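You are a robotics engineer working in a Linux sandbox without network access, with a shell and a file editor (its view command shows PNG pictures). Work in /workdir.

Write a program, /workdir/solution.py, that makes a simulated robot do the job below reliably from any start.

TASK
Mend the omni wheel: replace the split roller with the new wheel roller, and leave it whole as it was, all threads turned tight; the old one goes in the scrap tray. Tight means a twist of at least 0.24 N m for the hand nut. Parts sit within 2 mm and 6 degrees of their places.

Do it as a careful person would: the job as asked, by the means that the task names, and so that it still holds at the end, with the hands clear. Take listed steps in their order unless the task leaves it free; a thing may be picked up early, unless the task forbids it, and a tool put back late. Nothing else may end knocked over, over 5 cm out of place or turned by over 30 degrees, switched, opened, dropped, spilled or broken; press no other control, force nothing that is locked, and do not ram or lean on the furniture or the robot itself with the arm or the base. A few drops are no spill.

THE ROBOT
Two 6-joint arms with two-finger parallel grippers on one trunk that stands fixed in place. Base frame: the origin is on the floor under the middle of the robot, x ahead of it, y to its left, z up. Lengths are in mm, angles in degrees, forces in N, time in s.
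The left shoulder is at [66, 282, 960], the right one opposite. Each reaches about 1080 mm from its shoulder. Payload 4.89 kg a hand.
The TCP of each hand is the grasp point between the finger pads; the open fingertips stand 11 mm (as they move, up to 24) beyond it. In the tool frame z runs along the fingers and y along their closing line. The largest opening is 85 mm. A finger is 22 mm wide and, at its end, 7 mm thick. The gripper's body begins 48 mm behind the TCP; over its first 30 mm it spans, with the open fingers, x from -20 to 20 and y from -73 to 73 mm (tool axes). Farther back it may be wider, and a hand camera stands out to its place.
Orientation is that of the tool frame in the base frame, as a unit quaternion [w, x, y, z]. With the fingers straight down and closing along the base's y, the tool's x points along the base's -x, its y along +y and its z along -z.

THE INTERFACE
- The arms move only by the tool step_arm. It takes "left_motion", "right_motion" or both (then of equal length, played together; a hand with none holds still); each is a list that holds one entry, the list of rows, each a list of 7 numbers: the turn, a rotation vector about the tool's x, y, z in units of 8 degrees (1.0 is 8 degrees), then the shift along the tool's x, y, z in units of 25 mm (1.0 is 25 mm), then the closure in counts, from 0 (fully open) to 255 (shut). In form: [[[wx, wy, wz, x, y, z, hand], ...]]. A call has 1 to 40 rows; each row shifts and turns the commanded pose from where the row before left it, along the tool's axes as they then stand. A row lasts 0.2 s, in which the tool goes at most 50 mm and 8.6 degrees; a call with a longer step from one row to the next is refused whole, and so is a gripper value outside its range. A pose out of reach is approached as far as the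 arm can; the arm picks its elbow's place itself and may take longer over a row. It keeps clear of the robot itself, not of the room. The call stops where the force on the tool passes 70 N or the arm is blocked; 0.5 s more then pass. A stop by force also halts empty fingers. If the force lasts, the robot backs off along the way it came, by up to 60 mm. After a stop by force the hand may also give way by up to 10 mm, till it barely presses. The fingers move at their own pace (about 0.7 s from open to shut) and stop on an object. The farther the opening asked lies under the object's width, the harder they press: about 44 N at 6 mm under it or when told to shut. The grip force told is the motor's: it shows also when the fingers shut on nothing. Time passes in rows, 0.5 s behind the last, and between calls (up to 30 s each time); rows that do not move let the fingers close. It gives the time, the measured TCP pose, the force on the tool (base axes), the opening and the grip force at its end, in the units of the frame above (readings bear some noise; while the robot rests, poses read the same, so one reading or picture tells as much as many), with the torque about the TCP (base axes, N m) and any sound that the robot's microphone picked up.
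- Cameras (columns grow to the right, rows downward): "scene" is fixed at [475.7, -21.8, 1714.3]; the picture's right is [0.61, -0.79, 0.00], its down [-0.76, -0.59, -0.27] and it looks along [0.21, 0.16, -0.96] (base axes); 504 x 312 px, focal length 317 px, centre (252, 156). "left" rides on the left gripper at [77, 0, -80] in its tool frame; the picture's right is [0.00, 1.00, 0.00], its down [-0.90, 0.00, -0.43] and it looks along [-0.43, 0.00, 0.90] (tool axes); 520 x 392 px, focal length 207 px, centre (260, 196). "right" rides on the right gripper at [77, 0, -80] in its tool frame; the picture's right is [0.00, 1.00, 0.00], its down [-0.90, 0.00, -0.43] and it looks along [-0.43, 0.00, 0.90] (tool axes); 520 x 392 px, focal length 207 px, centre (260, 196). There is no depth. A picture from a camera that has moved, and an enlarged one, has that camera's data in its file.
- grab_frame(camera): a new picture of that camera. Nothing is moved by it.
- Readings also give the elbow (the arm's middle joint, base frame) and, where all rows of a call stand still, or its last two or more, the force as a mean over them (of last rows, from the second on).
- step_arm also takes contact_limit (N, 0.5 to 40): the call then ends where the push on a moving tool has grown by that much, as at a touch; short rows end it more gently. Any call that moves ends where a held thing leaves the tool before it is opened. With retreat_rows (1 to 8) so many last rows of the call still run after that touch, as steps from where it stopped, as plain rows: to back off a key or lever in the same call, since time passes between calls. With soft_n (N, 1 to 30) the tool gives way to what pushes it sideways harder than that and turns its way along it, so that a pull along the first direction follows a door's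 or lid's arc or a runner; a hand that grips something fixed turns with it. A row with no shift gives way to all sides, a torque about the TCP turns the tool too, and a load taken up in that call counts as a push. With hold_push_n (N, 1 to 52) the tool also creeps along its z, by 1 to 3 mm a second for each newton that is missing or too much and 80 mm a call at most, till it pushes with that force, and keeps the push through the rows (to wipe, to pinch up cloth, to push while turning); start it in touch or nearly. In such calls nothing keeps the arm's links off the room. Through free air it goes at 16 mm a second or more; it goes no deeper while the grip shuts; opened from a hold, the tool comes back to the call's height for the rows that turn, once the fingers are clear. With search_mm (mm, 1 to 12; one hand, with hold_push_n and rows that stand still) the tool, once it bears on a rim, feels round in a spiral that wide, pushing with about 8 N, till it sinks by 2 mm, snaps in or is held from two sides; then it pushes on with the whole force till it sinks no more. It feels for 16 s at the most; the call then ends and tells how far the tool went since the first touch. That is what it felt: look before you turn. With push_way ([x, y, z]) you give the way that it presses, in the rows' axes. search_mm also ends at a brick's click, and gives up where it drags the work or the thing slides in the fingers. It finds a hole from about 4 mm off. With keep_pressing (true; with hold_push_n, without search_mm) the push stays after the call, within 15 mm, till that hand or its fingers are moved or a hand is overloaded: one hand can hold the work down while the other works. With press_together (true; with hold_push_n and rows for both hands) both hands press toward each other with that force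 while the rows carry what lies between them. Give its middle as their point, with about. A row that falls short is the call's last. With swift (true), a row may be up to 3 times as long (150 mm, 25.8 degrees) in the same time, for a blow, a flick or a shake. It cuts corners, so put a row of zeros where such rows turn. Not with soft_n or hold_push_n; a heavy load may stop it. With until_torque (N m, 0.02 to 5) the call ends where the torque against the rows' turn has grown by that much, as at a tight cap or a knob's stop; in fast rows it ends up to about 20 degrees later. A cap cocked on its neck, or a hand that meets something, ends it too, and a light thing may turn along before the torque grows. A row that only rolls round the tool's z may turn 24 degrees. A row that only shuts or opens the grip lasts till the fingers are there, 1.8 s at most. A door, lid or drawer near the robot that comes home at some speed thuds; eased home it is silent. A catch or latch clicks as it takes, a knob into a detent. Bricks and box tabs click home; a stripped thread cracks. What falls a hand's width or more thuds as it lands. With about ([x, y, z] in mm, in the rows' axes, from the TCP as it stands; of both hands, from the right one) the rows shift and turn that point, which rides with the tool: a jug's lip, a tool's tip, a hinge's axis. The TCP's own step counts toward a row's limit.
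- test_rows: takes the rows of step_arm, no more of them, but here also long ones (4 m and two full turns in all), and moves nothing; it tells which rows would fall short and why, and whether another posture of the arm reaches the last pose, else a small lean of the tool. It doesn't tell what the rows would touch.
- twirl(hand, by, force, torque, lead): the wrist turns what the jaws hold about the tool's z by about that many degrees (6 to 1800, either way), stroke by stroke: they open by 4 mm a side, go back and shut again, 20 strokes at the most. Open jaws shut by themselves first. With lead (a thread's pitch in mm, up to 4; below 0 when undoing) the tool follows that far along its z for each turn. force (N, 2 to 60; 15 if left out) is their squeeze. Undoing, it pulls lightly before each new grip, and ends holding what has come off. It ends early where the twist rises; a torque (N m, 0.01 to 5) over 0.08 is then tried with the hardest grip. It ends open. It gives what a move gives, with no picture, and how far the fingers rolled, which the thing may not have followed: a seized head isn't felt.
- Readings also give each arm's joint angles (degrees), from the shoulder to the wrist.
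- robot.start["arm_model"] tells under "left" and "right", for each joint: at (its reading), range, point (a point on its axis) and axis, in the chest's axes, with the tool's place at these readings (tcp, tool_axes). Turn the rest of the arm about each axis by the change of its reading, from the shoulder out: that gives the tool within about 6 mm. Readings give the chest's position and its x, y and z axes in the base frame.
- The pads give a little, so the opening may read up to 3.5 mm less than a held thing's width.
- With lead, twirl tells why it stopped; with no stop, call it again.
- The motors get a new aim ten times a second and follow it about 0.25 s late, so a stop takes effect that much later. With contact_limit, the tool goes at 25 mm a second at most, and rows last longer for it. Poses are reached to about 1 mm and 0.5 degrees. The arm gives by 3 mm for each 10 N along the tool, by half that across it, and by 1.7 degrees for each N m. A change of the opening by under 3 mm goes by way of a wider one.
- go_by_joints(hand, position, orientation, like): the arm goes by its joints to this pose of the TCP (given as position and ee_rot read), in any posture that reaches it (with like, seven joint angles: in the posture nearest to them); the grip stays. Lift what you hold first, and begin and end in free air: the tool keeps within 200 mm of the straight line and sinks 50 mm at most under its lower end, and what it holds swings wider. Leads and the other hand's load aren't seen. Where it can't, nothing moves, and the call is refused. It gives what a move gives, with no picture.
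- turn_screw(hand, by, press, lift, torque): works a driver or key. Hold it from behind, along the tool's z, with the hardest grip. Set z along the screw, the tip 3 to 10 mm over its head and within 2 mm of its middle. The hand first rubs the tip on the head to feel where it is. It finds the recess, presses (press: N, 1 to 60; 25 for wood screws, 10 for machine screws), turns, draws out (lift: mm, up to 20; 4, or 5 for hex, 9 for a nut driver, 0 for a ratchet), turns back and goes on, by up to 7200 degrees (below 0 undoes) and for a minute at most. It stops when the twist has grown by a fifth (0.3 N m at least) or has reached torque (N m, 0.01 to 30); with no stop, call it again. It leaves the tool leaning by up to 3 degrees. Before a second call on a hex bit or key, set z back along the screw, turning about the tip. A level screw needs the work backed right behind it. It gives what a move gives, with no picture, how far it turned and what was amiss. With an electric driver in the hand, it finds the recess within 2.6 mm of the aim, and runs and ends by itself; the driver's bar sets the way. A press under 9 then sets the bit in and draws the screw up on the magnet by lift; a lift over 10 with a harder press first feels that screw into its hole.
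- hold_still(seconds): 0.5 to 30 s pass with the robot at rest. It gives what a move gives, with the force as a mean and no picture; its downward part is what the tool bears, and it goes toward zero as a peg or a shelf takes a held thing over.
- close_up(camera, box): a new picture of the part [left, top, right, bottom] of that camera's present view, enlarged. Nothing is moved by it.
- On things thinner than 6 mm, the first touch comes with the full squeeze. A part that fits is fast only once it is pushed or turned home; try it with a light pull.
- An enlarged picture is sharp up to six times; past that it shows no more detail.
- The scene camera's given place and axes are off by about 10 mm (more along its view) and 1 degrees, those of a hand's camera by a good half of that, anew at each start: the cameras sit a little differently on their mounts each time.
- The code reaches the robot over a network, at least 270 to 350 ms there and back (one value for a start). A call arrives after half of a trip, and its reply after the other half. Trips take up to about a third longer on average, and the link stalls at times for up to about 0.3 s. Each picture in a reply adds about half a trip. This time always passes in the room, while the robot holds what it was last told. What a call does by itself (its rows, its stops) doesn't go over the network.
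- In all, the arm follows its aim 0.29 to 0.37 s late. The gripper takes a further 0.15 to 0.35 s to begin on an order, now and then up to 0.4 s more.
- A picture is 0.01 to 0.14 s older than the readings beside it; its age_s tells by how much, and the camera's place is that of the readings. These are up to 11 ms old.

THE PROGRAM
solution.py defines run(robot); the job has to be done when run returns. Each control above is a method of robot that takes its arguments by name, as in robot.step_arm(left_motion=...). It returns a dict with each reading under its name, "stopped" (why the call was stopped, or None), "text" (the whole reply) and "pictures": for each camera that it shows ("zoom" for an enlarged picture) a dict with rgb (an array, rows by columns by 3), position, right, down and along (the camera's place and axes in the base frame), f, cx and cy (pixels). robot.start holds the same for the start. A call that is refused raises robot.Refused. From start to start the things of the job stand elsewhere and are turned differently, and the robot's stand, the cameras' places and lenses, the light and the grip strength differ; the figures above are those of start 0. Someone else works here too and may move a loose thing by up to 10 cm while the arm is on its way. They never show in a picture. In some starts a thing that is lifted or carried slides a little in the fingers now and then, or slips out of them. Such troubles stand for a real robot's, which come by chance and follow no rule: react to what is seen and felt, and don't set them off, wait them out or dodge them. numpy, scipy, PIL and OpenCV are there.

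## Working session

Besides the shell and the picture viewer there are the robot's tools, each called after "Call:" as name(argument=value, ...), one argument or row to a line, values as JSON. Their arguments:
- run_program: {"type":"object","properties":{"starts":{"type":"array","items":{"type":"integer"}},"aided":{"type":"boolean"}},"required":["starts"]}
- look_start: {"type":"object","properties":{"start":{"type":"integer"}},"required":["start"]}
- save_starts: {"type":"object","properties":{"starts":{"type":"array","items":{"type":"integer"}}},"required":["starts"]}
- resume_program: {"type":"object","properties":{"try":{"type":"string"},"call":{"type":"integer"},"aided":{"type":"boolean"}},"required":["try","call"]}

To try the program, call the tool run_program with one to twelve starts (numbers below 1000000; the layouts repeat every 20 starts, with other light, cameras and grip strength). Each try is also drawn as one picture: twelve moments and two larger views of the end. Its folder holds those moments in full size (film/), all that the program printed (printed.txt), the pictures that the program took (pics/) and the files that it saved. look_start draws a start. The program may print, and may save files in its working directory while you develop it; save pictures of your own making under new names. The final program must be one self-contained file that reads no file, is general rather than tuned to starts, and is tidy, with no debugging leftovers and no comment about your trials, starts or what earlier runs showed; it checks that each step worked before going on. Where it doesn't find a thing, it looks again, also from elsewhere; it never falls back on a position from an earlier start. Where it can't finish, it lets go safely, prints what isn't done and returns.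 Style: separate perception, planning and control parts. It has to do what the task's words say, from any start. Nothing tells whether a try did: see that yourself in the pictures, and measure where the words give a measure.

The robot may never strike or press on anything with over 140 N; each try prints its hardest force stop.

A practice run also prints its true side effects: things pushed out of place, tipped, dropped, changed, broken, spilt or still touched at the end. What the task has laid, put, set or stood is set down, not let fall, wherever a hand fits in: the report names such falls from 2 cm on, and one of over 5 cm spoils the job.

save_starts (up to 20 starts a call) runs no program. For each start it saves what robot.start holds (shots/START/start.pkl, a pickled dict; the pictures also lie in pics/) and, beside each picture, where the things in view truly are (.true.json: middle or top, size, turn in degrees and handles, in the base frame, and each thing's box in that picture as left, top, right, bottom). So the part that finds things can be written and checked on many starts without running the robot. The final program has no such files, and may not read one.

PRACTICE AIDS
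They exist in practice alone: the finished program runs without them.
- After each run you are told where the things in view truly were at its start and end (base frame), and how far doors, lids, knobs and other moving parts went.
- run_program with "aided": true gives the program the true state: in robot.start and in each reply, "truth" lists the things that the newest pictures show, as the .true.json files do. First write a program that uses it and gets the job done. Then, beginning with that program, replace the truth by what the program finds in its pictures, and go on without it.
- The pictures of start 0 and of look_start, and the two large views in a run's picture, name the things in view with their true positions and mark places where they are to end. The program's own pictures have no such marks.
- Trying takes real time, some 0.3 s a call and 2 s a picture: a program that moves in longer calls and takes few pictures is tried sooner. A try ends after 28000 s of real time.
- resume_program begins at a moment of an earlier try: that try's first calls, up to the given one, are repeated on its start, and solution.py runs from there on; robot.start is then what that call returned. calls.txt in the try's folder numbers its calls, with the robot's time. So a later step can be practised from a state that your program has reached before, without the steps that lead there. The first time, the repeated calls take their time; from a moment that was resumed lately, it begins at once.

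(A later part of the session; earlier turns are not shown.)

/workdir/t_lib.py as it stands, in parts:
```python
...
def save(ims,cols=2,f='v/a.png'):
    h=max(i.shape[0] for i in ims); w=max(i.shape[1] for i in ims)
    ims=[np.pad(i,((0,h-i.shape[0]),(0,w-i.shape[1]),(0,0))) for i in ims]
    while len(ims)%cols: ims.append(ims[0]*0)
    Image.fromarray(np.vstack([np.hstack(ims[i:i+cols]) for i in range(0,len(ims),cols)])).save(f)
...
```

Call:
run_program(
  starts=[136,137,138,139,140,141,142,143,144,145,146,147],
)

```text
start 136: the program ran to its end; ended at 797 s after 344 calls; force stops 0; side effects: none; picture: runs/039_start136/film.png
truly, at the start (base frame, mm): wheel roller middle [536.0, 6.0, 764.0], turned -45.0 degrees; wheel roller middle [580.0, -13.0, 764.0], turned 0.0 degrees; wheel roller middle [624.0, 6.0, 764.0], turned 45.0 degrees; wheel roller middle [642.0, 49.0, 764.0], turned 90.0 degrees; wheel roller middle [624.0, 93.0, 764.0], turned 135.0 degrees; wheel roller middle [580.0, 111.0, 764.0], turned 180.0 degrees; wheel roller middle [536.0, 93.0, 764.0], turned -135.0 degrees; wheel roller middle [619.0, 244.0, 757.0], turned -115.0 degrees; wheel cover middle [580.0, 49.0, 776.0], turned -135.0 degrees; drive sprocket middle [580.0, 49.0, 793.0], turned -135.0 degrees; hand nut middle [580.0, 49.0, 808.0], turned -135.0 degrees; hub cap middle [580.0, 49.0, 824.0], turned -135.0 degrees; split roller middle [518.0, 49.0, 764.0], turned -90.0 degrees; omni scrap top [505.0, -107.0, 744.0], turned 111.0 degrees; roller cradle middle [620.0, 244.0, 749.0], turned -115.0 degrees; wheel hub middle [580.0, 49.0, 789.0], turned -135.0 degrees
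truly, at the end (base frame, mm): wheel roller middle [536.0, 6.0, 764.0], turned -45.0 degrees; wheel roller middle [580.0, -13.0, 764.0], turned 0.0 degrees; wheel roller middle [624.0, 6.0, 764.0], turned 45.0 degrees; wheel roller middle [642.0, 50.0, 764.0], turned 90.0 degrees; wheel roller middle [623.0, 93.0, 764.0], turned 135.0 degrees; wheel roller middle [579.0, 111.0, 764.0], turned -180.0 degrees; wheel roller middle [536.0, 93.0, 764.0], turned -135.0 degrees; wheel roller middle [518.0, 50.0, 764.0], turned 90.0 degrees; wheel cover middle [580.0, 49.0, 776.0], turned -135.0 degrees; drive sprocket middle [580.0, 50.0, 793.0], turned -135.0 degrees; hand nut middle [580.0, 50.0, 808.0], turned -59.0 degrees; hub cap middle [580.0, 50.0, 824.0], turned -39.0 degrees; split roller middle [502.0, -107.0, 755.0], turned 18.0 degrees; omni scrap top [505.0, -107.0, 744.0], turned 111.0 degrees; roller cradle middle [619.0, 244.0, 749.0], turned -115.0 degrees
done: find the wheel, the new roller and the tray
done: take off the hub cap
done: take off the hand nut
done: take off the sprocket
done: take off the cover
done: put the split roller in the scrap tray
done: fit the new roller
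done: put back the cover
done: put back the sprocket
done: screw the hand nut tight
done: push on the hub cap
done: check the wheel and the tray

start 137: the program ran to its end; ended at 895 s after 377 calls; force stops 0; side effects: none; picture: runs/039_start137/film.png
truly, at the start (base frame, mm): wheel roller middle [536.0, 6.0, 764.0], turned -45.0 degrees; wheel roller middle [580.0, -13.0, 764.0], turned 0.0 degrees; wheel roller middle [624.0, 6.0, 764.0], turned 45.0 degrees; wheel roller middle [642.0, 49.0, 764.0], turned 90.0 degrees; wheel roller middle [624.0, 93.0, 764.0], turned 135.0 degrees; wheel roller middle [580.0, 111.0, 764.0], turned 180.0 degrees; wheel roller middle [536.0, 93.0, 764.0], turned -135.0 degrees; wheel roller middle [750.0, 116.0, 757.0], turned -107.0 degrees; wheel cover middle [580.0, 49.0, 776.0], turned -135.0 degrees; drive sprocket middle [580.0, 49.0, 793.0], turned -135.0 degrees; hand nut middle [580.0, 49.0, 808.0], turned -135.0 degrees; hub cap middle [580.0, 49.0, 824.0], turned -135.0 degrees; split roller middle [518.0, 49.0, 764.0], turned -90.0 degrees; omni scrap top [506.0, -100.0, 744.0], turned -103.0 degrees; folded t-shirt middle [821.0, 287.0, 771.0], turned -134.0 degrees; folded t-shirt middle [822.0, 292.0, 750.0], turned -136.0 degrees
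truly, at the end (base frame, mm): wheel roller middle [535.0, 6.0, 764.0], turned -45.0 degrees; wheel roller middle [579.0, -13.0, 764.0], turned 0.0 degrees; wheel roller middle [623.0, 6.0, 764.0], turned 45.0 degrees; wheel roller middle [642.0, 49.0, 764.0], turned 90.0 degrees; wheel roller middle [623.0, 93.0, 764.0], turned 135.0 degrees; wheel roller middle [579.0, 112.0, 764.0], turned -180.0 degrees; wheel roller middle [536.0, 93.0, 764.0], turned -135.0 degrees; wheel roller middle [517.0, 49.0, 764.0], turned 90.0 degrees; wheel cover middle [579.0, 49.0, 776.0], turned -135.0 degrees; drive sprocket middle [580.0, 49.0, 793.0], turned -136.0 degrees; hand nut middle [580.0, 50.0, 808.0], turned -59.0 degrees; hub cap middle [580.0, 50.0, 824.0], turned -54.0 degrees; split roller middle [498.0, -98.0, 755.0], turned -18.0 degrees; omni scrap top [506.0, -100.0, 744.0], turned -103.0 degrees
done: find the wheel, the new roller and the tray
done: take off the hub cap
the hand nut is not in the fingers; looking for it
done: take off the hand nut
done: take off the sprocket
done: take off the cover
done: put the split roller in the scrap tray
done: fit the new roller
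done: put back the cover
done: put back the sprocket
done: screw the hand nut tight
done: push on the hub cap
done: check the wheel and the tray

start 138: the program ran to its end; ended at 815 s after 344 calls; force stops 0; side effects: none; picture: runs/039_start138/film.png
truly, at the start (base frame, mm): wheel roller middle [642.0, -30.0, 764.0], turned -45.0 degrees; wheel roller middle [686.0, -48.0, 764.0], turned 0.0 degrees; wheel roller middle [730.0, -30.0, 764.0], turned 45.0 degrees; wheel roller middle [748.0, 14.0, 764.0], turned 90.0 degrees; wheel roller middle [730.0, 58.0, 764.0], turned 135.0 degrees; wheel roller middle [686.0, 76.0, 764.0], turned 180.0 degrees; wheel roller middle [642.0, 58.0, 764.0], turned -135.0 degrees; wheel roller middle [729.0, 191.0, 757.0], turned -134.0 degrees; wheel cover middle [686.0, 14.0, 776.0], turned -135.0 degrees; drive sprocket middle [686.0, 14.0, 793.0], turned -135.0 degrees; hand nut middle [686.0, 14.0, 808.0], turned -135.0 degrees; hub cap middle [686.0, 14.0, 824.0], turned -135.0 degrees; split roller middle [624.0, 14.0, 764.0], turned -90.0 degrees; omni scrap top [626.0, -137.0, 744.0], turned -33.0 degrees; roller cradle middle [729.0, 190.0, 749.0], turned -134.0 degrees; wheel hub middle [686.0, 14.0, 789.0], turned -135.0 degrees
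truly, at the end (base frame, mm): wheel roller middle [642.0, -30.0, 764.0], turned -45.0 degrees; wheel roller middle [686.0, -48.0, 764.0], turned 0.0 degrees; wheel roller middle [730.0, -30.0, 764.0], turned 45.0 degrees; wheel roller middle [748.0, 14.0, 764.0], turned 90.0 degrees; wheel roller middle [729.0, 58.0, 764.0], turned 135.0 degrees; wheel roller middle [686.0, 76.0, 764.0], turned -180.0 degrees; wheel roller middle [642.0, 58.0, 764.0], turned -135.0 degrees; wheel roller middle [624.0, 14.0, 764.0], turned 90.0 degrees; wheel cover middle [686.0, 14.0, 776.0], turned -135.0 degrees; drive sprocket middle [686.0, 14.0, 793.0], turned -135.0 degrees; hand nut middle [686.0, 14.0, 808.0], turned -59.0 degrees; hub cap middle [686.0, 14.0, 824.0], turned -25.0 degrees; split roller middle [617.0, -131.0, 755.0], turned 54.0 degrees; omni scrap top [625.0, -136.0, 744.0], turned -33.0 degrees
done: find the wheel, the new roller and the tray
done: take off the hub cap
done: take off the hand nut
done: take off the sprocket
done: take off the cover
done: put the split roller in the scrap tray
done: fit the new roller
done: put back the cover
done: put back the sprocket
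done: screw the hand nut tight
done: push on the hub cap
done: check the wheel and the tray

start 139: the program ran to its end; ended at 798 s after 335 calls; force stops 0; side effects: none; picture: runs/039_start139/film.png
truly, at the start (base frame, mm): wheel roller middle [501.0, 41.0, 764.0], turned -45.0 degrees; wheel roller middle [544.0, 23.0, 764.0], turned 0.0 degrees; wheel roller middle [588.0, 41.0, 764.0], turned 45.0 degrees; wheel roller middle [606.0, 85.0, 764.0], turned 90.0 degrees; wheel roller middle [588.0, 129.0, 764.0], turned 135.0 degrees; wheel roller middle [544.0, 147.0, 764.0], turned 180.0 degrees; wheel roller middle [501.0, 129.0, 764.0], turned -135.0 degrees; wheel roller middle [728.0, 144.0, 757.0], turned -145.0 degrees; wheel cover middle [544.0, 85.0, 776.0], turned -135.0 degrees; drive sprocket middle [544.0, 85.0, 793.0], turned -135.0 degrees; hand nut middle [544.0, 85.0, 808.0], turned -135.0 degrees; hub cap middle [544.0, 85.0, 824.0], turned -135.0 degrees; split roller middle [482.0, 85.0, 764.0], turned -90.0 degrees; omni scrap top [439.0, -29.0, 744.0], turned -116.0 degrees; folded t-shirt middle [786.0, 323.0, 771.0], turned -134.0 degrees; wheel leaflet middle [852.0, -146.0, 873.0], turned -130.0 degrees
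truly, at the end (base frame, mm): wheel roller middle [501.0, 41.0, 764.0], turned -45.0 degrees; wheel roller middle [545.0, 23.0, 764.0], turned 0.0 degrees; wheel roller middle [589.0, 42.0, 764.0], turned 45.0 degrees; wheel roller middle [606.0, 86.0, 764.0], turned 91.0 degrees; wheel roller middle [588.0, 129.0, 764.0], turned 135.0 degrees; wheel roller middle [544.0, 147.0, 764.0], turned -180.0 degrees; wheel roller middle [500.0, 129.0, 764.0], turned -135.0 degrees; wheel roller middle [482.0, 85.0, 764.0], turned 90.0 degrees; wheel cover middle [545.0, 85.0, 776.0], turned -135.0 degrees; drive sprocket middle [545.0, 85.0, 793.0], turned -135.0 degrees; hand nut middle [544.0, 85.0, 808.0], turned -58.0 degrees; hub cap middle [544.0, 85.0, 824.0], turned -35.0 degrees; split roller middle [432.0, -24.0, 755.0], turned -30.0 degrees; omni scrap top [439.0, -28.0, 744.0], turned -116.0 degrees
done: find the wheel, the new roller and the tray
done: take off the hub cap
done: take off the hand nut
done: take off the sprocket
done: take off the cover
done: put the split roller in the scrap tray
done: fit the new roller
done: put back the cover
done: put back the sprocket
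done: screw the hand nut tight
done: push on the hub cap
done: check the wheel and the tray

start 140: the program ran to its end; ended at 882 s after 377 calls; force stops 0; side effects: none; picture: runs/039_start140/film.png
truly, at the start (base frame, mm): wheel roller middle [775.0, -17.0, 764.0], turned 0.0 degrees; wheel roller middle [819.0, 1.0, 764.0], turned 45.0 degrees; wheel roller middle [837.0, 45.0, 764.0], turned 90.0 degrees; wheel roller middle [819.0, 89.0, 764.0], turned 135.0 degrees; wheel roller middle [775.0, 107.0, 764.0], turned -180.0 degrees; wheel roller middle [731.0, 89.0, 764.0], turned -135.0 degrees; wheel roller middle [713.0, 45.0, 764.0], turned -90.0 degrees; wheel roller middle [629.0, 93.0, 757.0], turned -107.0 degrees; wheel cover middle [775.0, 45.0, 776.0], turned -90.0 degrees; drive sprocket middle [775.0, 45.0, 793.0], turned -90.0 degrees; hand nut middle [775.0, 45.0, 808.0], turned -90.0 degrees; hub cap middle [775.0, 45.0, 824.0], turned -90.0 degrees; split roller middle [731.0, 1.0, 764.0], turned -45.0 degrees; omni scrap top [688.0, -124.0, 744.0], turned 63.0 degrees; roller cradle middle [630.0, 93.0, 749.0], turned -107.0 degrees; folded t-shirt middle [778.0, 384.0, 771.0], turned -89.0 degrees
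truly, at the end (base frame, mm): wheel roller middle [775.0, -17.0, 764.0], turned 0.0 degrees; wheel roller middle [819.0, 1.0, 764.0], turned 45.0 degrees; wheel roller middle [837.0, 45.0, 764.0], turned 90.0 degrees; wheel roller middle [818.0, 89.0, 764.0], turned 135.0 degrees; wheel roller middle [775.0, 107.0, 764.0], turned -180.0 degrees; wheel roller middle [731.0, 89.0, 764.0], turned -135.0 degrees; wheel roller middle [713.0, 45.0, 764.0], turned -90.0 degrees; wheel roller middle [731.0, 1.0, 764.0], turned -45.0 degrees; wheel cover middle [775.0, 45.0, 776.0], turned -90.0 degrees; drive sprocket middle [775.0, 45.0, 793.0], turned -90.0 degrees; hand nut middle [775.0, 45.0, 808.0], turned -25.0 degrees; hub cap middle [775.0, 45.0, 824.0], turned -2.0 degrees; split roller middle [679.0, -118.0, 755.0], turned -33.0 degrees; omni scrap top [687.0, -124.0, 744.0], turned 63.0 degrees
done: find the wheel, the new roller and the tray
done: take off the hub cap
done: take off the hand nut
done: take off the sprocket
done: take off the cover
done: put the split roller in the scrap tray
done: fit the new roller
done: put back the cover
done: put back the sprocket
the hand nut is not in the fingers; looking for it
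done: screw the hand nut tight
done: push on the hub cap
done: check the wheel and the tray

start 141: the program ran to its end; ended at 846 s after 351 calls; force stops 0; side effects: none; picture: runs/039_start141/film.png
truly, at the start (base frame, mm): wheel roller middle [642.0, -30.0, 764.0], turned -45.0 degrees; wheel roller middle [686.0, -48.0, 764.0], turned 0.0 degrees; wheel roller middle [730.0, -30.0, 764.0], turned 45.0 degrees; wheel roller middle [748.0, 14.0, 764.0], turned 90.0 degrees; wheel roller middle [730.0, 58.0, 764.0], turned 135.0 degrees; wheel roller middle [686.0, 76.0, 764.0], turned 180.0 degrees; wheel roller middle [642.0, 58.0, 764.0], turned -135.0 degrees; wheel roller middle [827.0, 3.0, 757.0], turned -120.0 degrees; wheel cover middle [686.0, 14.0, 776.0], turned -135.0 degrees; drive sprocket middle [686.0, 14.0, 793.0], turned -135.0 degrees; hand nut middle [686.0, 14.0, 808.0], turned -135.0 degrees; hub cap middle [686.0, 14.0, 824.0], turned -135.0 degrees; split roller middle [624.0, 14.0, 764.0], turned -90.0 degrees; omni scrap top [595.0, -122.0, 744.0], turned -169.0 degrees; scrap tray middle [595.0, -122.0, 753.0], turned -169.0 degrees; wheel leaflet middle [866.0, -207.0, 873.0], turned -144.0 degrees
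truly, at the end (base frame, mm): wheel roller middle [643.0, -30.0, 764.0], turned -45.0 degrees; wheel roller middle [686.0, -48.0, 764.0], turned 0.0 degrees; wheel roller middle [730.0, -30.0, 764.0], turned 45.0 degrees; wheel roller middle [748.0, 14.0, 764.0], turned 90.0 degrees; wheel roller middle [729.0, 58.0, 764.0], turned 135.0 degrees; wheel roller middle [686.0, 76.0, 764.0], turned -180.0 degrees; wheel roller middle [642.0, 58.0, 764.0], turned -135.0 degrees; wheel roller middle [624.0, 14.0, 764.0], turned 90.0 degrees; wheel cover middle [686.0, 14.0, 776.0], turned -135.0 degrees; drive sprocket middle [686.0, 14.0, 793.0], turned -135.0 degrees; hand nut middle [686.0, 14.0, 808.0], turned -60.0 degrees; hub cap middle [686.0, 14.0, 824.0], turned -44.0 degrees; split roller middle [592.0, -120.0, 755.0], turned -78.0 degrees; omni scrap top [594.0, -122.0, 744.0], turned -169.0 degrees
done: find the wheel, the new roller and the tray
done: take off the hub cap
done: take off the hand nut
done: take off the sprocket
done: take off the cover
done: put the split roller in the scrap tray
done: fit the new roller
done: put back the cover
done: put back the sprocket
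done: screw the hand nut tight
done: push on the hub cap
done: check the wheel and the tray

start 142: the program ran to its end; ended at 790 s after 343 calls; force stops 0; side effects: none; picture: runs/039_start142/film.png
truly, at the start (base frame, mm): wheel roller middle [536.0, 6.0, 764.0], turned -45.0 degrees; wheel roller middle [580.0, -13.0, 764.0], turned 0.0 degrees; wheel roller middle [624.0, 6.0, 764.0], turned 45.0 degrees; wheel roller middle [642.0, 49.0, 764.0], turned 90.0 degrees; wheel roller middle [624.0, 93.0, 764.0], turned 135.0 degrees; wheel roller middle [580.0, 111.0, 764.0], turned 180.0 degrees; wheel roller middle [536.0, 93.0, 764.0], turned -135.0 degrees; wheel roller middle [622.0, 220.0, 757.0], turned -170.0 degrees; wheel cover middle [580.0, 49.0, 776.0], turned -135.0 degrees; drive sprocket middle [580.0, 49.0, 793.0], turned -135.0 degrees; hand nut middle [580.0, 49.0, 808.0], turned -135.0 degrees; hub cap middle [580.0, 49.0, 824.0], turned -135.0 degrees; split roller middle [518.0, 49.0, 764.0], turned -90.0 degrees; omni scrap top [491.0, -120.0, 744.0], turned -149.0 degrees; roller cradle middle [622.0, 219.0, 749.0], turned -170.0 degrees; wheel hub middle [580.0, 49.0, 789.0], turned -135.0 degrees
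truly, at the end (base frame, mm): wheel roller middle [536.0, 6.0, 764.0], turned -45.0 degrees; wheel roller middle [580.0, -12.0, 764.0], turned 0.0 degrees; wheel roller middle [623.0, 6.0, 764.0], turned 45.0 degrees; wheel roller middle [642.0, 50.0, 764.0], turned 89.0 degrees; wheel roller middle [623.0, 94.0, 764.0], turned 135.0 degrees; wheel roller middle [579.0, 112.0, 764.0], turned -180.0 degrees; wheel roller middle [536.0, 94.0, 764.0], turned -135.0 degrees; wheel roller middle [518.0, 50.0, 764.0], turned 90.0 degrees; wheel cover middle [579.0, 50.0, 776.0], turned -135.0 degrees; drive sprocket middle [580.0, 50.0, 793.0], turned -135.0 degrees; hand nut middle [580.0, 50.0, 808.0], turned -60.0 degrees; hub cap middle [580.0, 50.0, 824.0], turned -48.0 degrees; split roller middle [489.0, -115.0, 755.0], turned -54.0 degrees; omni scrap top [491.0, -120.0, 744.0], turned -149.0 degrees; roller cradle middle [622.0, 218.0, 749.0], turned -170.0 degrees
done: find the wheel, the new roller and the tray
done: take off the hub cap
done: take off the hand nut
done: take off the sprocket
done: take off the cover
done: put the split roller in the scrap tray
done: fit the new roller
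done: put back the cover
done: put back the sprocket
done: screw the hand nut tight
done: push on the hub cap
done: check the wheel and the tray

start 143: the program ran to its end; ended at 824 s after 353 calls; force stops 0; side effects: none; picture: runs/039_start143/film.png
truly, at the start (base frame, mm): wheel roller middle [536.0, 6.0, 764.0], turned -45.0 degrees; wheel roller middle [580.0, -13.0, 764.0], turned 0.0 degrees; wheel roller middle [624.0, 6.0, 764.0], turned 45.0 degrees; wheel roller middle [642.0, 49.0, 764.0], turned 90.0 degrees; wheel roller middle [624.0, 93.0, 764.0], turned 135.0 degrees; wheel roller middle [580.0, 111.0, 764.0], turned -180.0 degrees; wheel roller middle [536.0, 93.0, 764.0], turned -135.0 degrees; wheel roller middle [734.0, 131.0, 757.0], turned -124.0 degrees; wheel cover middle [580.0, 49.0, 776.0], turned -135.0 degrees; drive sprocket middle [580.0, 49.0, 793.0], turned -135.0 degrees; hand nut middle [580.0, 49.0, 808.0], turned -135.0 degrees; hub cap middle [580.0, 49.0, 824.0], turned -135.0 degrees; split roller middle [518.0, 49.0, 764.0], turned -90.0 degrees; omni scrap top [385.0, -25.0, 744.0], turned -137.0 degrees; folded t-shirt middle [821.0, 287.0, 771.0], turned -134.0 degrees; folded t-shirt middle [822.0, 292.0, 750.0], turned -136.0 degrees
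truly, at the end (base frame, mm): wheel roller middle [536.0, 6.0, 764.0], turned -45.0 degrees; wheel roller middle [580.0, -13.0, 764.0], turned 0.0 degrees; wheel roller middle [624.0, 6.0, 764.0], turned 45.0 degrees; wheel roller middle [642.0, 50.0, 764.0], turned 90.0 degrees; wheel roller middle [623.0, 94.0, 764.0], turned 135.0 degrees; wheel roller middle [580.0, 112.0, 764.0], turned -180.0 degrees; wheel roller middle [536.0, 93.0, 764.0], turned -135.0 degrees; wheel roller middle [518.0, 50.0, 764.0], turned 90.0 degrees; wheel cover middle [580.0, 49.0, 776.0], turned -135.0 degrees; drive sprocket middle [579.0, 50.0, 793.0], turned -135.0 degrees; hand nut middle [580.0, 49.0, 808.0], turned -57.0 degrees; hub cap middle [580.0, 50.0, 824.0], turned -39.0 degrees; split roller middle [377.0, -23.0, 755.0], turned -42.0 degrees; omni scrap top [385.0, -25.0, 744.0], turned -137.0 degrees
done: find the wheel, the new roller and the tray
done: take off the hub cap
done: take off the hand nut
done: take off the sprocket
done: take off the cover
done: put the split roller in the scrap tray
done: fit the new roller
done: put back the cover
done: put back the sprocket
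done: screw the hand nut tight
done: push on the hub cap
done: check the wheel and the tray

start 144: the program ran to its end; ended at 881 s after 364 calls; force stops 0; side effects: none; picture: runs/039_start144/film.png
truly, at the start (base frame, mm): wheel roller middle [607.0, 6.0, 764.0], turned -45.0 degrees; wheel roller middle [651.0, -13.0, 764.0], turned 0.0 degrees; wheel roller middle [694.0, 6.0, 764.0], turned 45.0 degrees; wheel roller middle [713.0, 49.0, 764.0], turned 90.0 degrees; wheel roller middle [694.0, 93.0, 764.0], turned 135.0 degrees; wheel roller middle [651.0, 111.0, 764.0], turned 180.0 degrees; wheel roller middle [607.0, 93.0, 764.0], turned -135.0 degrees; wheel roller middle [809.0, 108.0, 757.0], turned -142.0 degrees; wheel cover middle [651.0, 49.0, 776.0], turned -135.0 degrees; drive sprocket middle [651.0, 49.0, 793.0], turned -135.0 degrees; hand nut middle [651.0, 49.0, 808.0], turned -135.0 degrees; hub cap middle [651.0, 49.0, 824.0], turned -135.0 degrees; split roller middle [589.0, 49.0, 764.0], turned -90.0 degrees; omni scrap top [469.0, -17.0, 744.0], turned -108.0 degrees; scrap tray middle [469.0, -17.0, 753.0], turned -108.0 degrees; wheel hub middle [651.0, 49.0, 789.0], turned -135.0 degrees
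truly, at the end (base frame, mm): wheel roller middle [607.0, 6.0, 764.0], turned -45.0 degrees; wheel roller middle [650.0, -12.0, 764.0], turned 0.0 degrees; wheel roller middle [694.0, 6.0, 764.0], turned 45.0 degrees; wheel roller middle [712.0, 49.0, 764.0], turned 90.0 degrees; wheel roller middle [695.0, 94.0, 764.0], turned 135.0 degrees; wheel roller middle [651.0, 112.0, 764.0], turned 180.0 degrees; wheel roller middle [607.0, 94.0, 764.0], turned -135.0 degrees; wheel roller middle [588.0, 50.0, 764.0], turned 90.0 degrees; wheel cover middle [651.0, 50.0, 776.0], turned -135.0 degrees; drive sprocket middle [650.0, 50.0, 793.0], turned -135.0 degrees; hand nut middle [651.0, 50.0, 808.0], turned -57.0 degrees; hub cap middle [651.0, 50.0, 824.0], turned -35.0 degrees; split roller middle [464.0, -16.0, 755.0], turned -18.0 degrees; omni scrap top [469.0, -17.0, 744.0], turned -108.0 degrees
done: find the wheel, the new roller and the tray
done: take off the hub cap
done: take off the hand nut
done: take off the sprocket
done: take off the cover
done: put the split roller in the scrap tray
done: fit the new roller
done: put back the cover
done: put back the sprocket
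done: screw the hand nut tight
the hub cap is not in the fingers; looking for it
done: push on the hub cap
done: check the wheel and the tray

start 145: the program ran to its end; ended at 876 s after 376 calls; force stops 0; side effects: none; picture: runs/039_start145/film.png
truly, at the start (base frame, mm): wheel roller middle [536.0, 6.0, 764.0], turned -45.0 degrees; wheel roller middle [580.0, -13.0, 764.0], turned 0.0 degrees; wheel roller middle [624.0, 6.0, 764.0], turned 45.0 degrees; wheel roller middle [642.0, 49.0, 764.0], turned 90.0 degrees; wheel roller middle [624.0, 93.0, 764.0], turned 135.0 degrees; wheel roller middle [580.0, 111.0, 764.0], turned -180.0 degrees; wheel roller middle [536.0, 93.0, 764.0], turned -135.0 degrees; wheel roller middle [597.0, 229.0, 757.0], turned -164.0 degrees; wheel cover middle [580.0, 49.0, 776.0], turned -135.0 degrees; drive sprocket middle [580.0, 49.0, 793.0], turned -135.0 degrees; hand nut middle [580.0, 49.0, 808.0], turned -135.0 degrees; hub cap middle [580.0, 49.0, 824.0], turned -135.0 degrees; split roller middle [518.0, 49.0, 764.0], turned -90.0 degrees; omni scrap top [497.0, 166.0, 744.0], turned 38.0 degrees; wheel leaflet middle [873.0, -159.0, 873.0], turned -124.0 degrees; wheel hub middle [580.0, 49.0, 789.0], turned -135.0 degrees
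truly, at the end (base frame, mm): wheel roller middle [537.0, 5.0, 764.0], turned -45.0 degrees; wheel roller middle [581.0, -13.0, 764.0], turned 0.0 degrees; wheel roller middle [624.0, 6.0, 764.0], turned 45.0 degrees; wheel roller middle [642.0, 50.0, 764.0], turned 90.0 degrees; wheel roller middle [623.0, 94.0, 764.0], turned 135.0 degrees; wheel roller middle [579.0, 111.0, 764.0], turned -180.0 degrees; wheel roller middle [536.0, 93.0, 764.0], turned -135.0 degrees; wheel roller middle [518.0, 49.0, 764.0], turned 90.0 degrees; wheel cover middle [580.0, 49.0, 776.0], turned -135.0 degrees; drive sprocket middle [580.0, 49.0, 793.0], turned -135.0 degrees; hand nut middle [580.0, 49.0, 808.0], turned -60.0 degrees; hub cap middle [580.0, 49.0, 824.0], turned -59.0 degrees; split roller middle [490.0, 174.0, 755.0], turned -42.0 degrees; omni scrap top [496.0, 167.0, 744.0], turned 38.0 degrees; scrap tray middle [496.0, 167.0, 753.0], turned 38.0 degrees; roller cradle middle [597.0, 228.0, 749.0], turned -164.0 degrees
done: find the wheel, the new roller and the tray
done: take off the hub cap
done: take off the hand nut
done: take off the sprocket
done: take off the cover
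done: put the split roller in the scrap tray
done: fit the new roller
done: put back the cover
done: put back the sprocket
done: screw the hand nut tight
the hub cap is not in the fingers; looking for it
done: push on the hub cap
done: check the wheel and the tray

start 146: the program ran to its end; ended at 830 s after 348 calls; force stops 0; side effects: none; picture: runs/039_start146/film.png
truly, at the start (base frame, mm): wheel roller middle [501.0, 41.0, 764.0], turned -45.0 degrees; wheel roller middle [544.0, 23.0, 764.0], turned 0.0 degrees; wheel roller middle [588.0, 41.0, 764.0], turned 45.0 degrees; wheel roller middle [606.0, 85.0, 764.0], turned 90.0 degrees; wheel roller middle [588.0, 129.0, 764.0], turned 135.0 degrees; wheel roller middle [544.0, 147.0, 764.0], turned 180.0 degrees; wheel roller middle [501.0, 129.0, 764.0], turned -135.0 degrees; wheel roller middle [609.0, 239.0, 757.0], turned -126.0 degrees; wheel cover middle [544.0, 85.0, 776.0], turned -135.0 degrees; drive sprocket middle [544.0, 85.0, 793.0], turned -135.0 degrees; hand nut middle [544.0, 85.0, 808.0], turned -135.0 degrees; hub cap middle [544.0, 85.0, 824.0], turned -135.0 degrees; split roller middle [482.0, 85.0, 764.0], turned -90.0 degrees; omni scrap top [379.0, -5.0, 744.0], turned -159.0 degrees; roller cradle middle [610.0, 239.0, 749.0], turned -126.0 degrees; scrap tray middle [379.0, -5.0, 753.0], turned -159.0 degrees
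truly, at the end (base frame, mm): wheel roller middle [500.0, 42.0, 764.0], turned -45.0 degrees; wheel roller middle [544.0, 23.0, 764.0], turned 0.0 degrees; wheel roller middle [588.0, 41.0, 764.0], turned 45.0 degrees; wheel roller middle [607.0, 86.0, 764.0], turned 90.0 degrees; wheel roller middle [588.0, 129.0, 764.0], turned 135.0 degrees; wheel roller middle [544.0, 147.0, 764.0], turned -180.0 degrees; wheel roller middle [501.0, 129.0, 764.0], turned -135.0 degrees; wheel roller middle [482.0, 86.0, 764.0], turned 90.0 degrees; wheel cover middle [544.0, 85.0, 776.0], turned -135.0 degrees; drive sprocket middle [544.0, 85.0, 793.0], turned -135.0 degrees; hand nut middle [544.0, 85.0, 808.0], turned -58.0 degrees; hub cap middle [544.0, 85.0, 824.0], turned -47.0 degrees; split roller middle [378.0, -1.0, 755.0], turned -66.0 degrees; omni scrap top [379.0, -5.0, 744.0], turned -159.0 degrees; roller cradle middle [609.0, 239.0, 749.0], turned -126.0 degrees
done: find the wheel, the new roller and the tray
done: take off the hub cap
done: take off the hand nut
done: take off the sprocket
done: take off the cover
done: put the split roller in the scrap tray
done: fit the new roller
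done: put back the cover
done: put back the sprocket
done: screw the hand nut tight
done: push on the hub cap
done: check the wheel and the tray

start 147: the program ran to its end; ended at 825 s after 353 calls; force stops 0; side effects: none; picture: runs/039_start147/film.png
truly, at the start (base frame, mm): wheel roller middle [571.0, -30.0, 764.0], turned -45.0 degrees; wheel roller middle [615.0, -48.0, 764.0], turned 0.0 degrees; wheel roller middle [659.0, -30.0, 764.0], turned 45.0 degrees; wheel roller middle [677.0, 14.0, 764.0], turned 90.0 degrees; wheel roller middle [659.0, 58.0, 764.0], turned 135.0 degrees; wheel roller middle [615.0, 76.0, 764.0], turned 180.0 degrees; wheel roller middle [571.0, 58.0, 764.0], turned -135.0 degrees; wheel roller middle [684.0, 161.0, 757.0], turned -159.0 degrees; wheel cover middle [615.0, 14.0, 776.0], turned -135.0 degrees; drive sprocket middle [615.0, 14.0, 793.0], turned -135.0 degrees; hand nut middle [615.0, 14.0, 808.0], turned -135.0 degrees; hub cap middle [615.0, 14.0, 824.0], turned -135.0 degrees; split roller middle [553.0, 14.0, 764.0], turned -90.0 degrees; omni scrap top [623.0, -190.0, 744.0], turned -160.0 degrees; scrap tray middle [623.0, -190.0, 753.0], turned -160.0 degrees; roller cradle middle [684.0, 161.0, 749.0], turned -159.0 degrees
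truly, at the end (base frame, mm): wheel roller middle [572.0, -30.0, 764.0], turned -45.0 degrees; wheel roller middle [616.0, -48.0, 764.0], turned 0.0 degrees; wheel roller middle [659.0, -29.0, 764.0], turned 45.0 degrees; wheel roller middle [678.0, 14.0, 764.0], turned 90.0 degrees; wheel roller middle [659.0, 58.0, 764.0], turned 135.0 degrees; wheel roller middle [616.0, 76.0, 764.0], turned 180.0 degrees; wheel roller middle [572.0, 58.0, 764.0], turned -135.0 degrees; wheel roller middle [554.0, 14.0, 764.0], turned 90.0 degrees; wheel cover middle [616.0, 14.0, 776.0], turned -135.0 degrees; drive sprocket middle [615.0, 14.0, 793.0], turned -135.0 degrees; hand nut middle [615.0, 14.0, 808.0], turned -60.0 degrees; hub cap middle [615.0, 14.0, 824.0], turned -43.0 degrees; split roller middle [620.0, -185.0, 755.0], turned -66.0 degrees; omni scrap top [623.0, -190.0, 744.0], turned -160.0 degrees
done: find the wheel, the new roller and the tray
done: take off the hub cap
done: take off the hand nut
done: take off the sprocket
done: take off the cover
something is in the way of the split roller; looking for it
done: put the split roller in the scrap tray
done: fit the new roller
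done: put back the cover
done: put back the sprocket
done: screw the hand nut tight
done: push on the hub cap
done: check the wheel and the tray
```

```bash
cd /workdir; cmp solution.py good_038/solution.py && echo same; ls runs/039_start147/pics | grep png | tr '\n' ' '; echo; sed -n 158,195p runs/039_start147/calls.txt | tr '\n' ';'; echo; for s in 137 140 144 145; do echo $s; ls runs/039_start$s/pics | grep png | tr '\n' ' '; echo; done
```

```text
same
000_left.png 000_right.png 000_scene.png 006_left.png 007_zoom.png 010_zoom.png 013_zoom.png 015_zoom.png 018_zoom.png 020_zoom.png 023_zoom.png 025_zoom.png 031_left.png 034_left.png 036_left.png 039_left.png 041_left.png 044_left.png 047_zoom.png 070_zoom.png 076_zoom.png 079_left.png 081_left.png 084_zoom.png 158_zoom.png 164_zoom.png 166_left.png 168_left.png 171_zoom.png 182_zoom.png 187_zoom.png 190_left.png 192_left.png 194_zoom.png 205_zoom.png 211_zoom.png 213_zoom.png 219_zoom.png 221_zoom.png 223_zoom.png 234_zoom.png 236_zoom.png 241_zoom.png 244_zoom.png 251_zoom.png 252_zoom.png 258_zoom.png 260_zoom.png 267_zoom.png 273_zoom.png 275_zoom.png 283_zoom.png 288_zoom.png 290_zoom.png 298_zoom.png 368_zoom.png 370_zoom.png 372_zoom.png 376_zoom.png 378_zoom.png 386_zoom.png 392_zoom.png 394_zoom.png 396_zoom.png 398_zoom.png 400_zoom.png 
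158 379.6 s grab_frame;159 386.5 s step_arm;160 386.8 s close_up;161 389.1 s step_arm;162 391.8 s step_arm;163 393.0 s step_arm;164 394.2 s step_arm;165 395.5 s step_arm;166 397.2 s step_arm;167 399.2 s step_arm;168 405.4 s step_arm;169 409.2 s step_arm;170 409.6 s close_up;171 415.1 s step_arm;172 416.9 s step_arm;173 418.5 s step_arm;174 420.3 s step_arm;175 420.5 s close_up;176 424.6 s step_arm;177 425.0 s close_up;178 429.9 s step_arm;179 432.8 s step_arm;180 434.2 s step_arm;181 438.3 s step_arm;182 438.6 s close_up;183 442.2 s step_arm;184 442.6 s close_up;185 444.4 s step_arm;186 444.7 s close_up;187 449.6 s step_arm;188 452.4 s step_arm;189 453.5 s step_arm;190 454.7 s step_arm;191 456.0 s step_arm;192 457.8 s step_arm;193 459.8 s step_arm;194 462.8 s step_arm;195 466.4 s step_arm;
137
000_left.png 000_right.png 000_scene.png 006_left.png 007_zoom.png 010_zoom.png 013_zoom.png 015_zoom.png 018_zoom.png 021_zoom.png 023_zoom.png 026_zoom.png 034_left.png 037_left.png 039_left.png 042_left.png 044_left.png 047_left.png 050_zoom.png 073_zoom.png 079_zoom.png 082_left.png 084_left.png 087_zoom.png 160_zoom.png 162_zoom.png 164_zoom.png 167_zoom.png 169_zoom.png 171_left.png 174_left.png 176_zoom.png 178_zoom.png 180_zoom.png 183_zoom.png 192_zoom.png 198_zoom.png 200_left.png 202_left.png 205_zoom.png 214_zoom.png 220_zoom.png 222_left.png 224_left.png 227_zoom.png 237_zoom.png 243_zoom.png 245_zoom.png 255_zoom.png 257_zoom.png 262_zoom.png 264_zoom.png 273_zoom.png 274_zoom.png 282_zoom.png 284_zoom.png 293_zoom.png 301_zoom.png 303_zoom.png 310_zoom.png 316_zoom.png 318_zoom.png 326_zoom.png 391_zoom.png 393_zoom.png 395_zoom.png 399_zoom.png 401_zoom.png 411_zoom.png 417_zoom.png 419_zoom.png 421_zoom.png 423_zoom.png 425_zoom.png 
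140
000_left.png 000_right.png 000_scene.png 006_left.png 007_zoom.png 010_zoom.png 013_zoom.png 015_zoom.png 018_zoom.png 020_zoom.png 023_zoom.png 025_zoom.png 031_left.png 034_left.png 036_left.png 039_left.png 041_left.png 044_left.png 047_zoom.png 070_zoom.png 076_zoom.png 079_left.png 081_left.png 084_zoom.png 161_zoom.png 166_zoom.png 169_left.png 171_left.png 173_zoom.png 183_zoom.png 189_zoom.png 191_left.png 193_left.png 196_zoom.png 204_zoom.png 210_zoom.png 212_zoom.png 223_zoom.png 225_zoom.png 231_zoom.png 233_zoom.png 241_zoom.png 242_zoom.png 247_zoom.png 250_zoom.png 257_zoom.png 263_zoom.png 265_zoom.png 274_zoom.png 280_zoom.png 282_zoom.png 292_zoom.png 295_zoom.png 297_zoom.png 299_zoom.png 301_zoom.png 303_left.png 305_left.png 308_zoom.png 310_zoom.png 312_zoom.png 314_zoom.png 322_zoom.png 392_zoom.png 394_zoom.png 397_zoom.png 401_zoom.png 403_zoom.png 410_zoom.png 416_zoom.png 418_zoom.png 421_zoom.png 423_zoom.png 425_zoom.png 
144
000_left.png 000_right.png 000_scene.png 006_left.png 007_zoom.png 010_zoom.png 013_zoom.png 015_zoom.png 018_zoom.png 020_zoom.png 023_zoom.png 025_zoom.png 032_left.png 035_left.png 037_left.png 040_left.png 042_left.png 045_left.png 048_zoom.png 070_zoom.png 076_zoom.png 079_left.png 081_left.png 084_zoom.png 157_zoom.png 162_zoom.png 165_left.png 167_left.png 169_zoom.png 178_zoom.png 184_zoom.png 186_left.png 188_left.png 191_zoom.png 200_zoom.png 205_zoom.png 207_zoom.png 216_zoom.png 218_zoom.png 224_zoom.png 226_zoom.png 234_zoom.png 235_zoom.png 240_zoom.png 242_zoom.png 252_zoom.png 257_zoom.png 260_zoom.png 269_zoom.png 275_zoom.png 277_zoom.png 286_zoom.png 350_zoom.png 353_zoom.png 355_zoom.png 359_zoom.png 361_zoom.png 372_zoom.png 374_zoom.png 377_zoom.png 379_zoom.png 381_zoom.png 383_zoom.png 385_zoom.png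 387_zoom.png 390_zoom.png 397_zoom.png 403_zoom.png 405_zoom.png 407_zoom.png 409_zoom.png 412_zoom.png 
145
000_left.png 000_right.png 000_scene.png 006_left.png 007_zoom.png 010_zoom.png 013_zoom.png 015_zoom.png 018_zoom.png 020_zoom.png 023_zoom.png 025_zoom.png 031_left.png 034_left.png 036_left.png 039_left.png 041_left.png 044_left.png 047_zoom.png 070_zoom.png 076_zoom.png 079_left.png 081_left.png 084_zoom.png 156_zoom.png 162_zoom.png 164_left.png 167_left.png 169_zoom.png 179_zoom.png 185_zoom.png 187_left.png 189_left.png 192_zoom.png 201_zoom.png 206_zoom.png 208_zoom.png 218_zoom.png 220_zoom.png 226_zoom.png 228_zoom.png 238_zoom.png 239_zoom.png 244_zoom.png 247_zoom.png 256_zoom.png 262_zoom.png 264_zoom.png 273_zoom.png 279_zoom.png 281_zoom.png 290_zoom.png 358_zoom.png 361_zoom.png 363_zoom.png 367_zoom.png 369_zoom.png 380_zoom.png 383_zoom.png 385_zoom.png 387_zoom.png 389_zoom.png 391_left.png 393_left.png 395_zoom.png 397_zoom.png 400_zoom.png 402_zoom.png 409_zoom.png 415_zoom.png 417_zoom.png 419_zoom.png 422_zoom.png 424_zoom.png 
```

```bash
cd /workdir && cat > t39.py <<'EOF'
from PIL import Image, ImageDraw
rows=[(147,['211_zoom','213_zoom','219_zoom','223_zoom']),(137,['160_zoom','167_zoom','176_zoom','183_zoom']),(140,['282_zoom','292_zoom','308_zoom','314_zoom']),(144,['361_zoom','372_zoom','383_zoom','390_zoom']),(145,['369_zoom','380_zoom','395_zoom','402_zoom'])]
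W,H=300,226
out=Image.new('RGB',(W*4,H*len(rows)))
for r,(s,ns) in enumerate(rows):
    for c,n in enumerate(ns):
        im=Image.open(f'runs/039_start{s}/pics/{n}.png').convert('RGB').resize((W,H)); ImageDraw.Draw(im).text((3,3),f'{s} {n}',fill=(255,255,0)); out.paste(im,(c*W,r*H))
out.save('v/mishaps_039.png')
EOF
python t39.py; for s in 137 140 144 145 147; do grep -v "^done" runs/039_start$s/printed.txt; done
```

```text
the hand nut is not in the fingers; looking for it
the hand nut is not in the fingers; looking for it
the hub cap is not in the fingers; looking for it
the hub cap is not in the fingers; looking for it
something is in the way of the split roller; looking for it
```

View /workdir/v/mishaps_039.png

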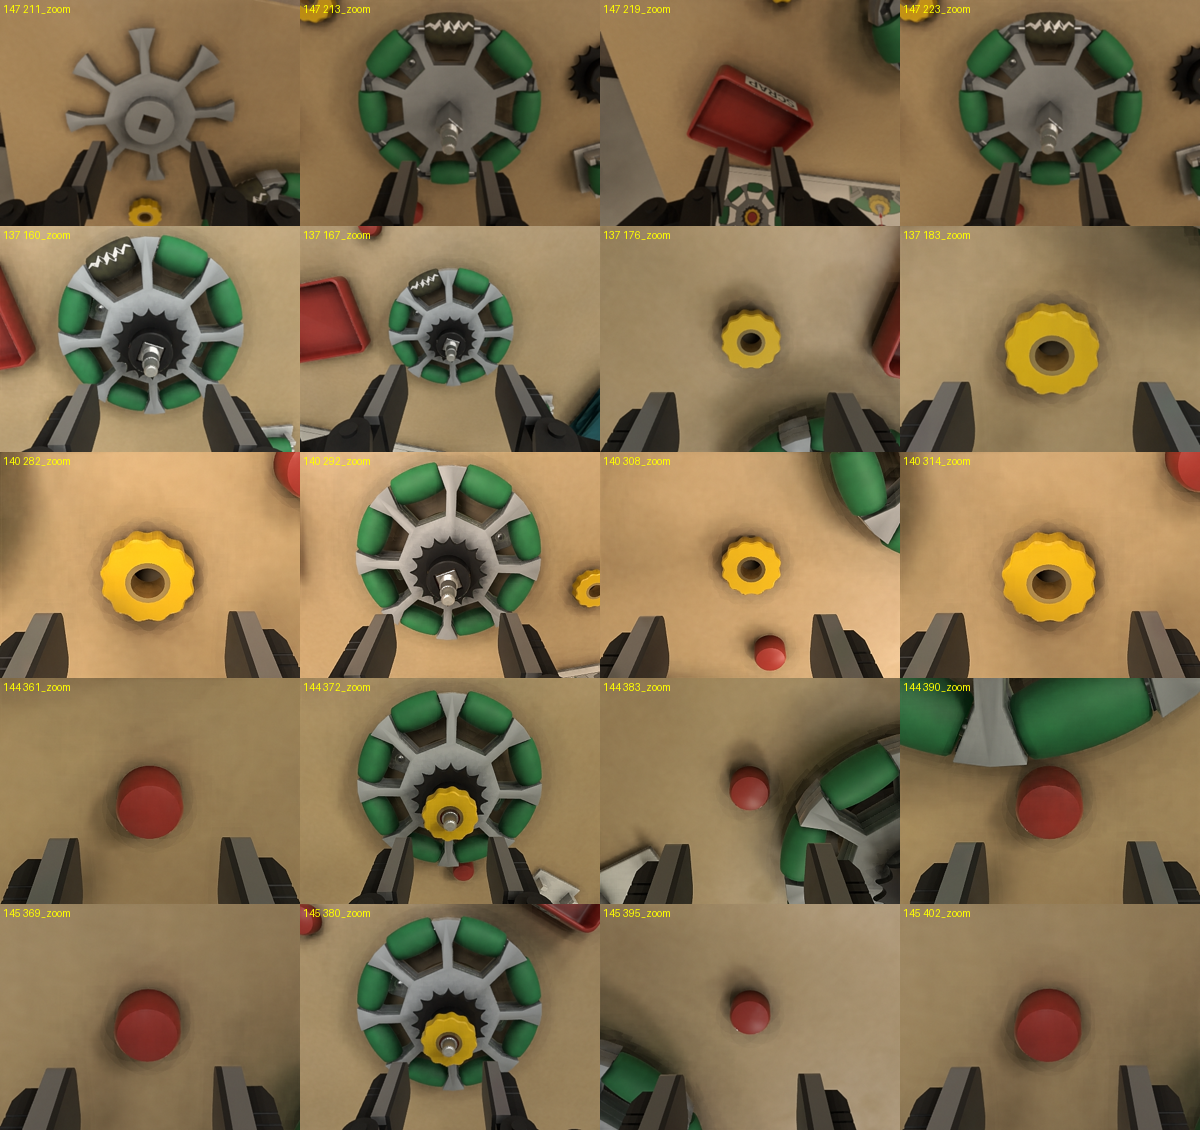

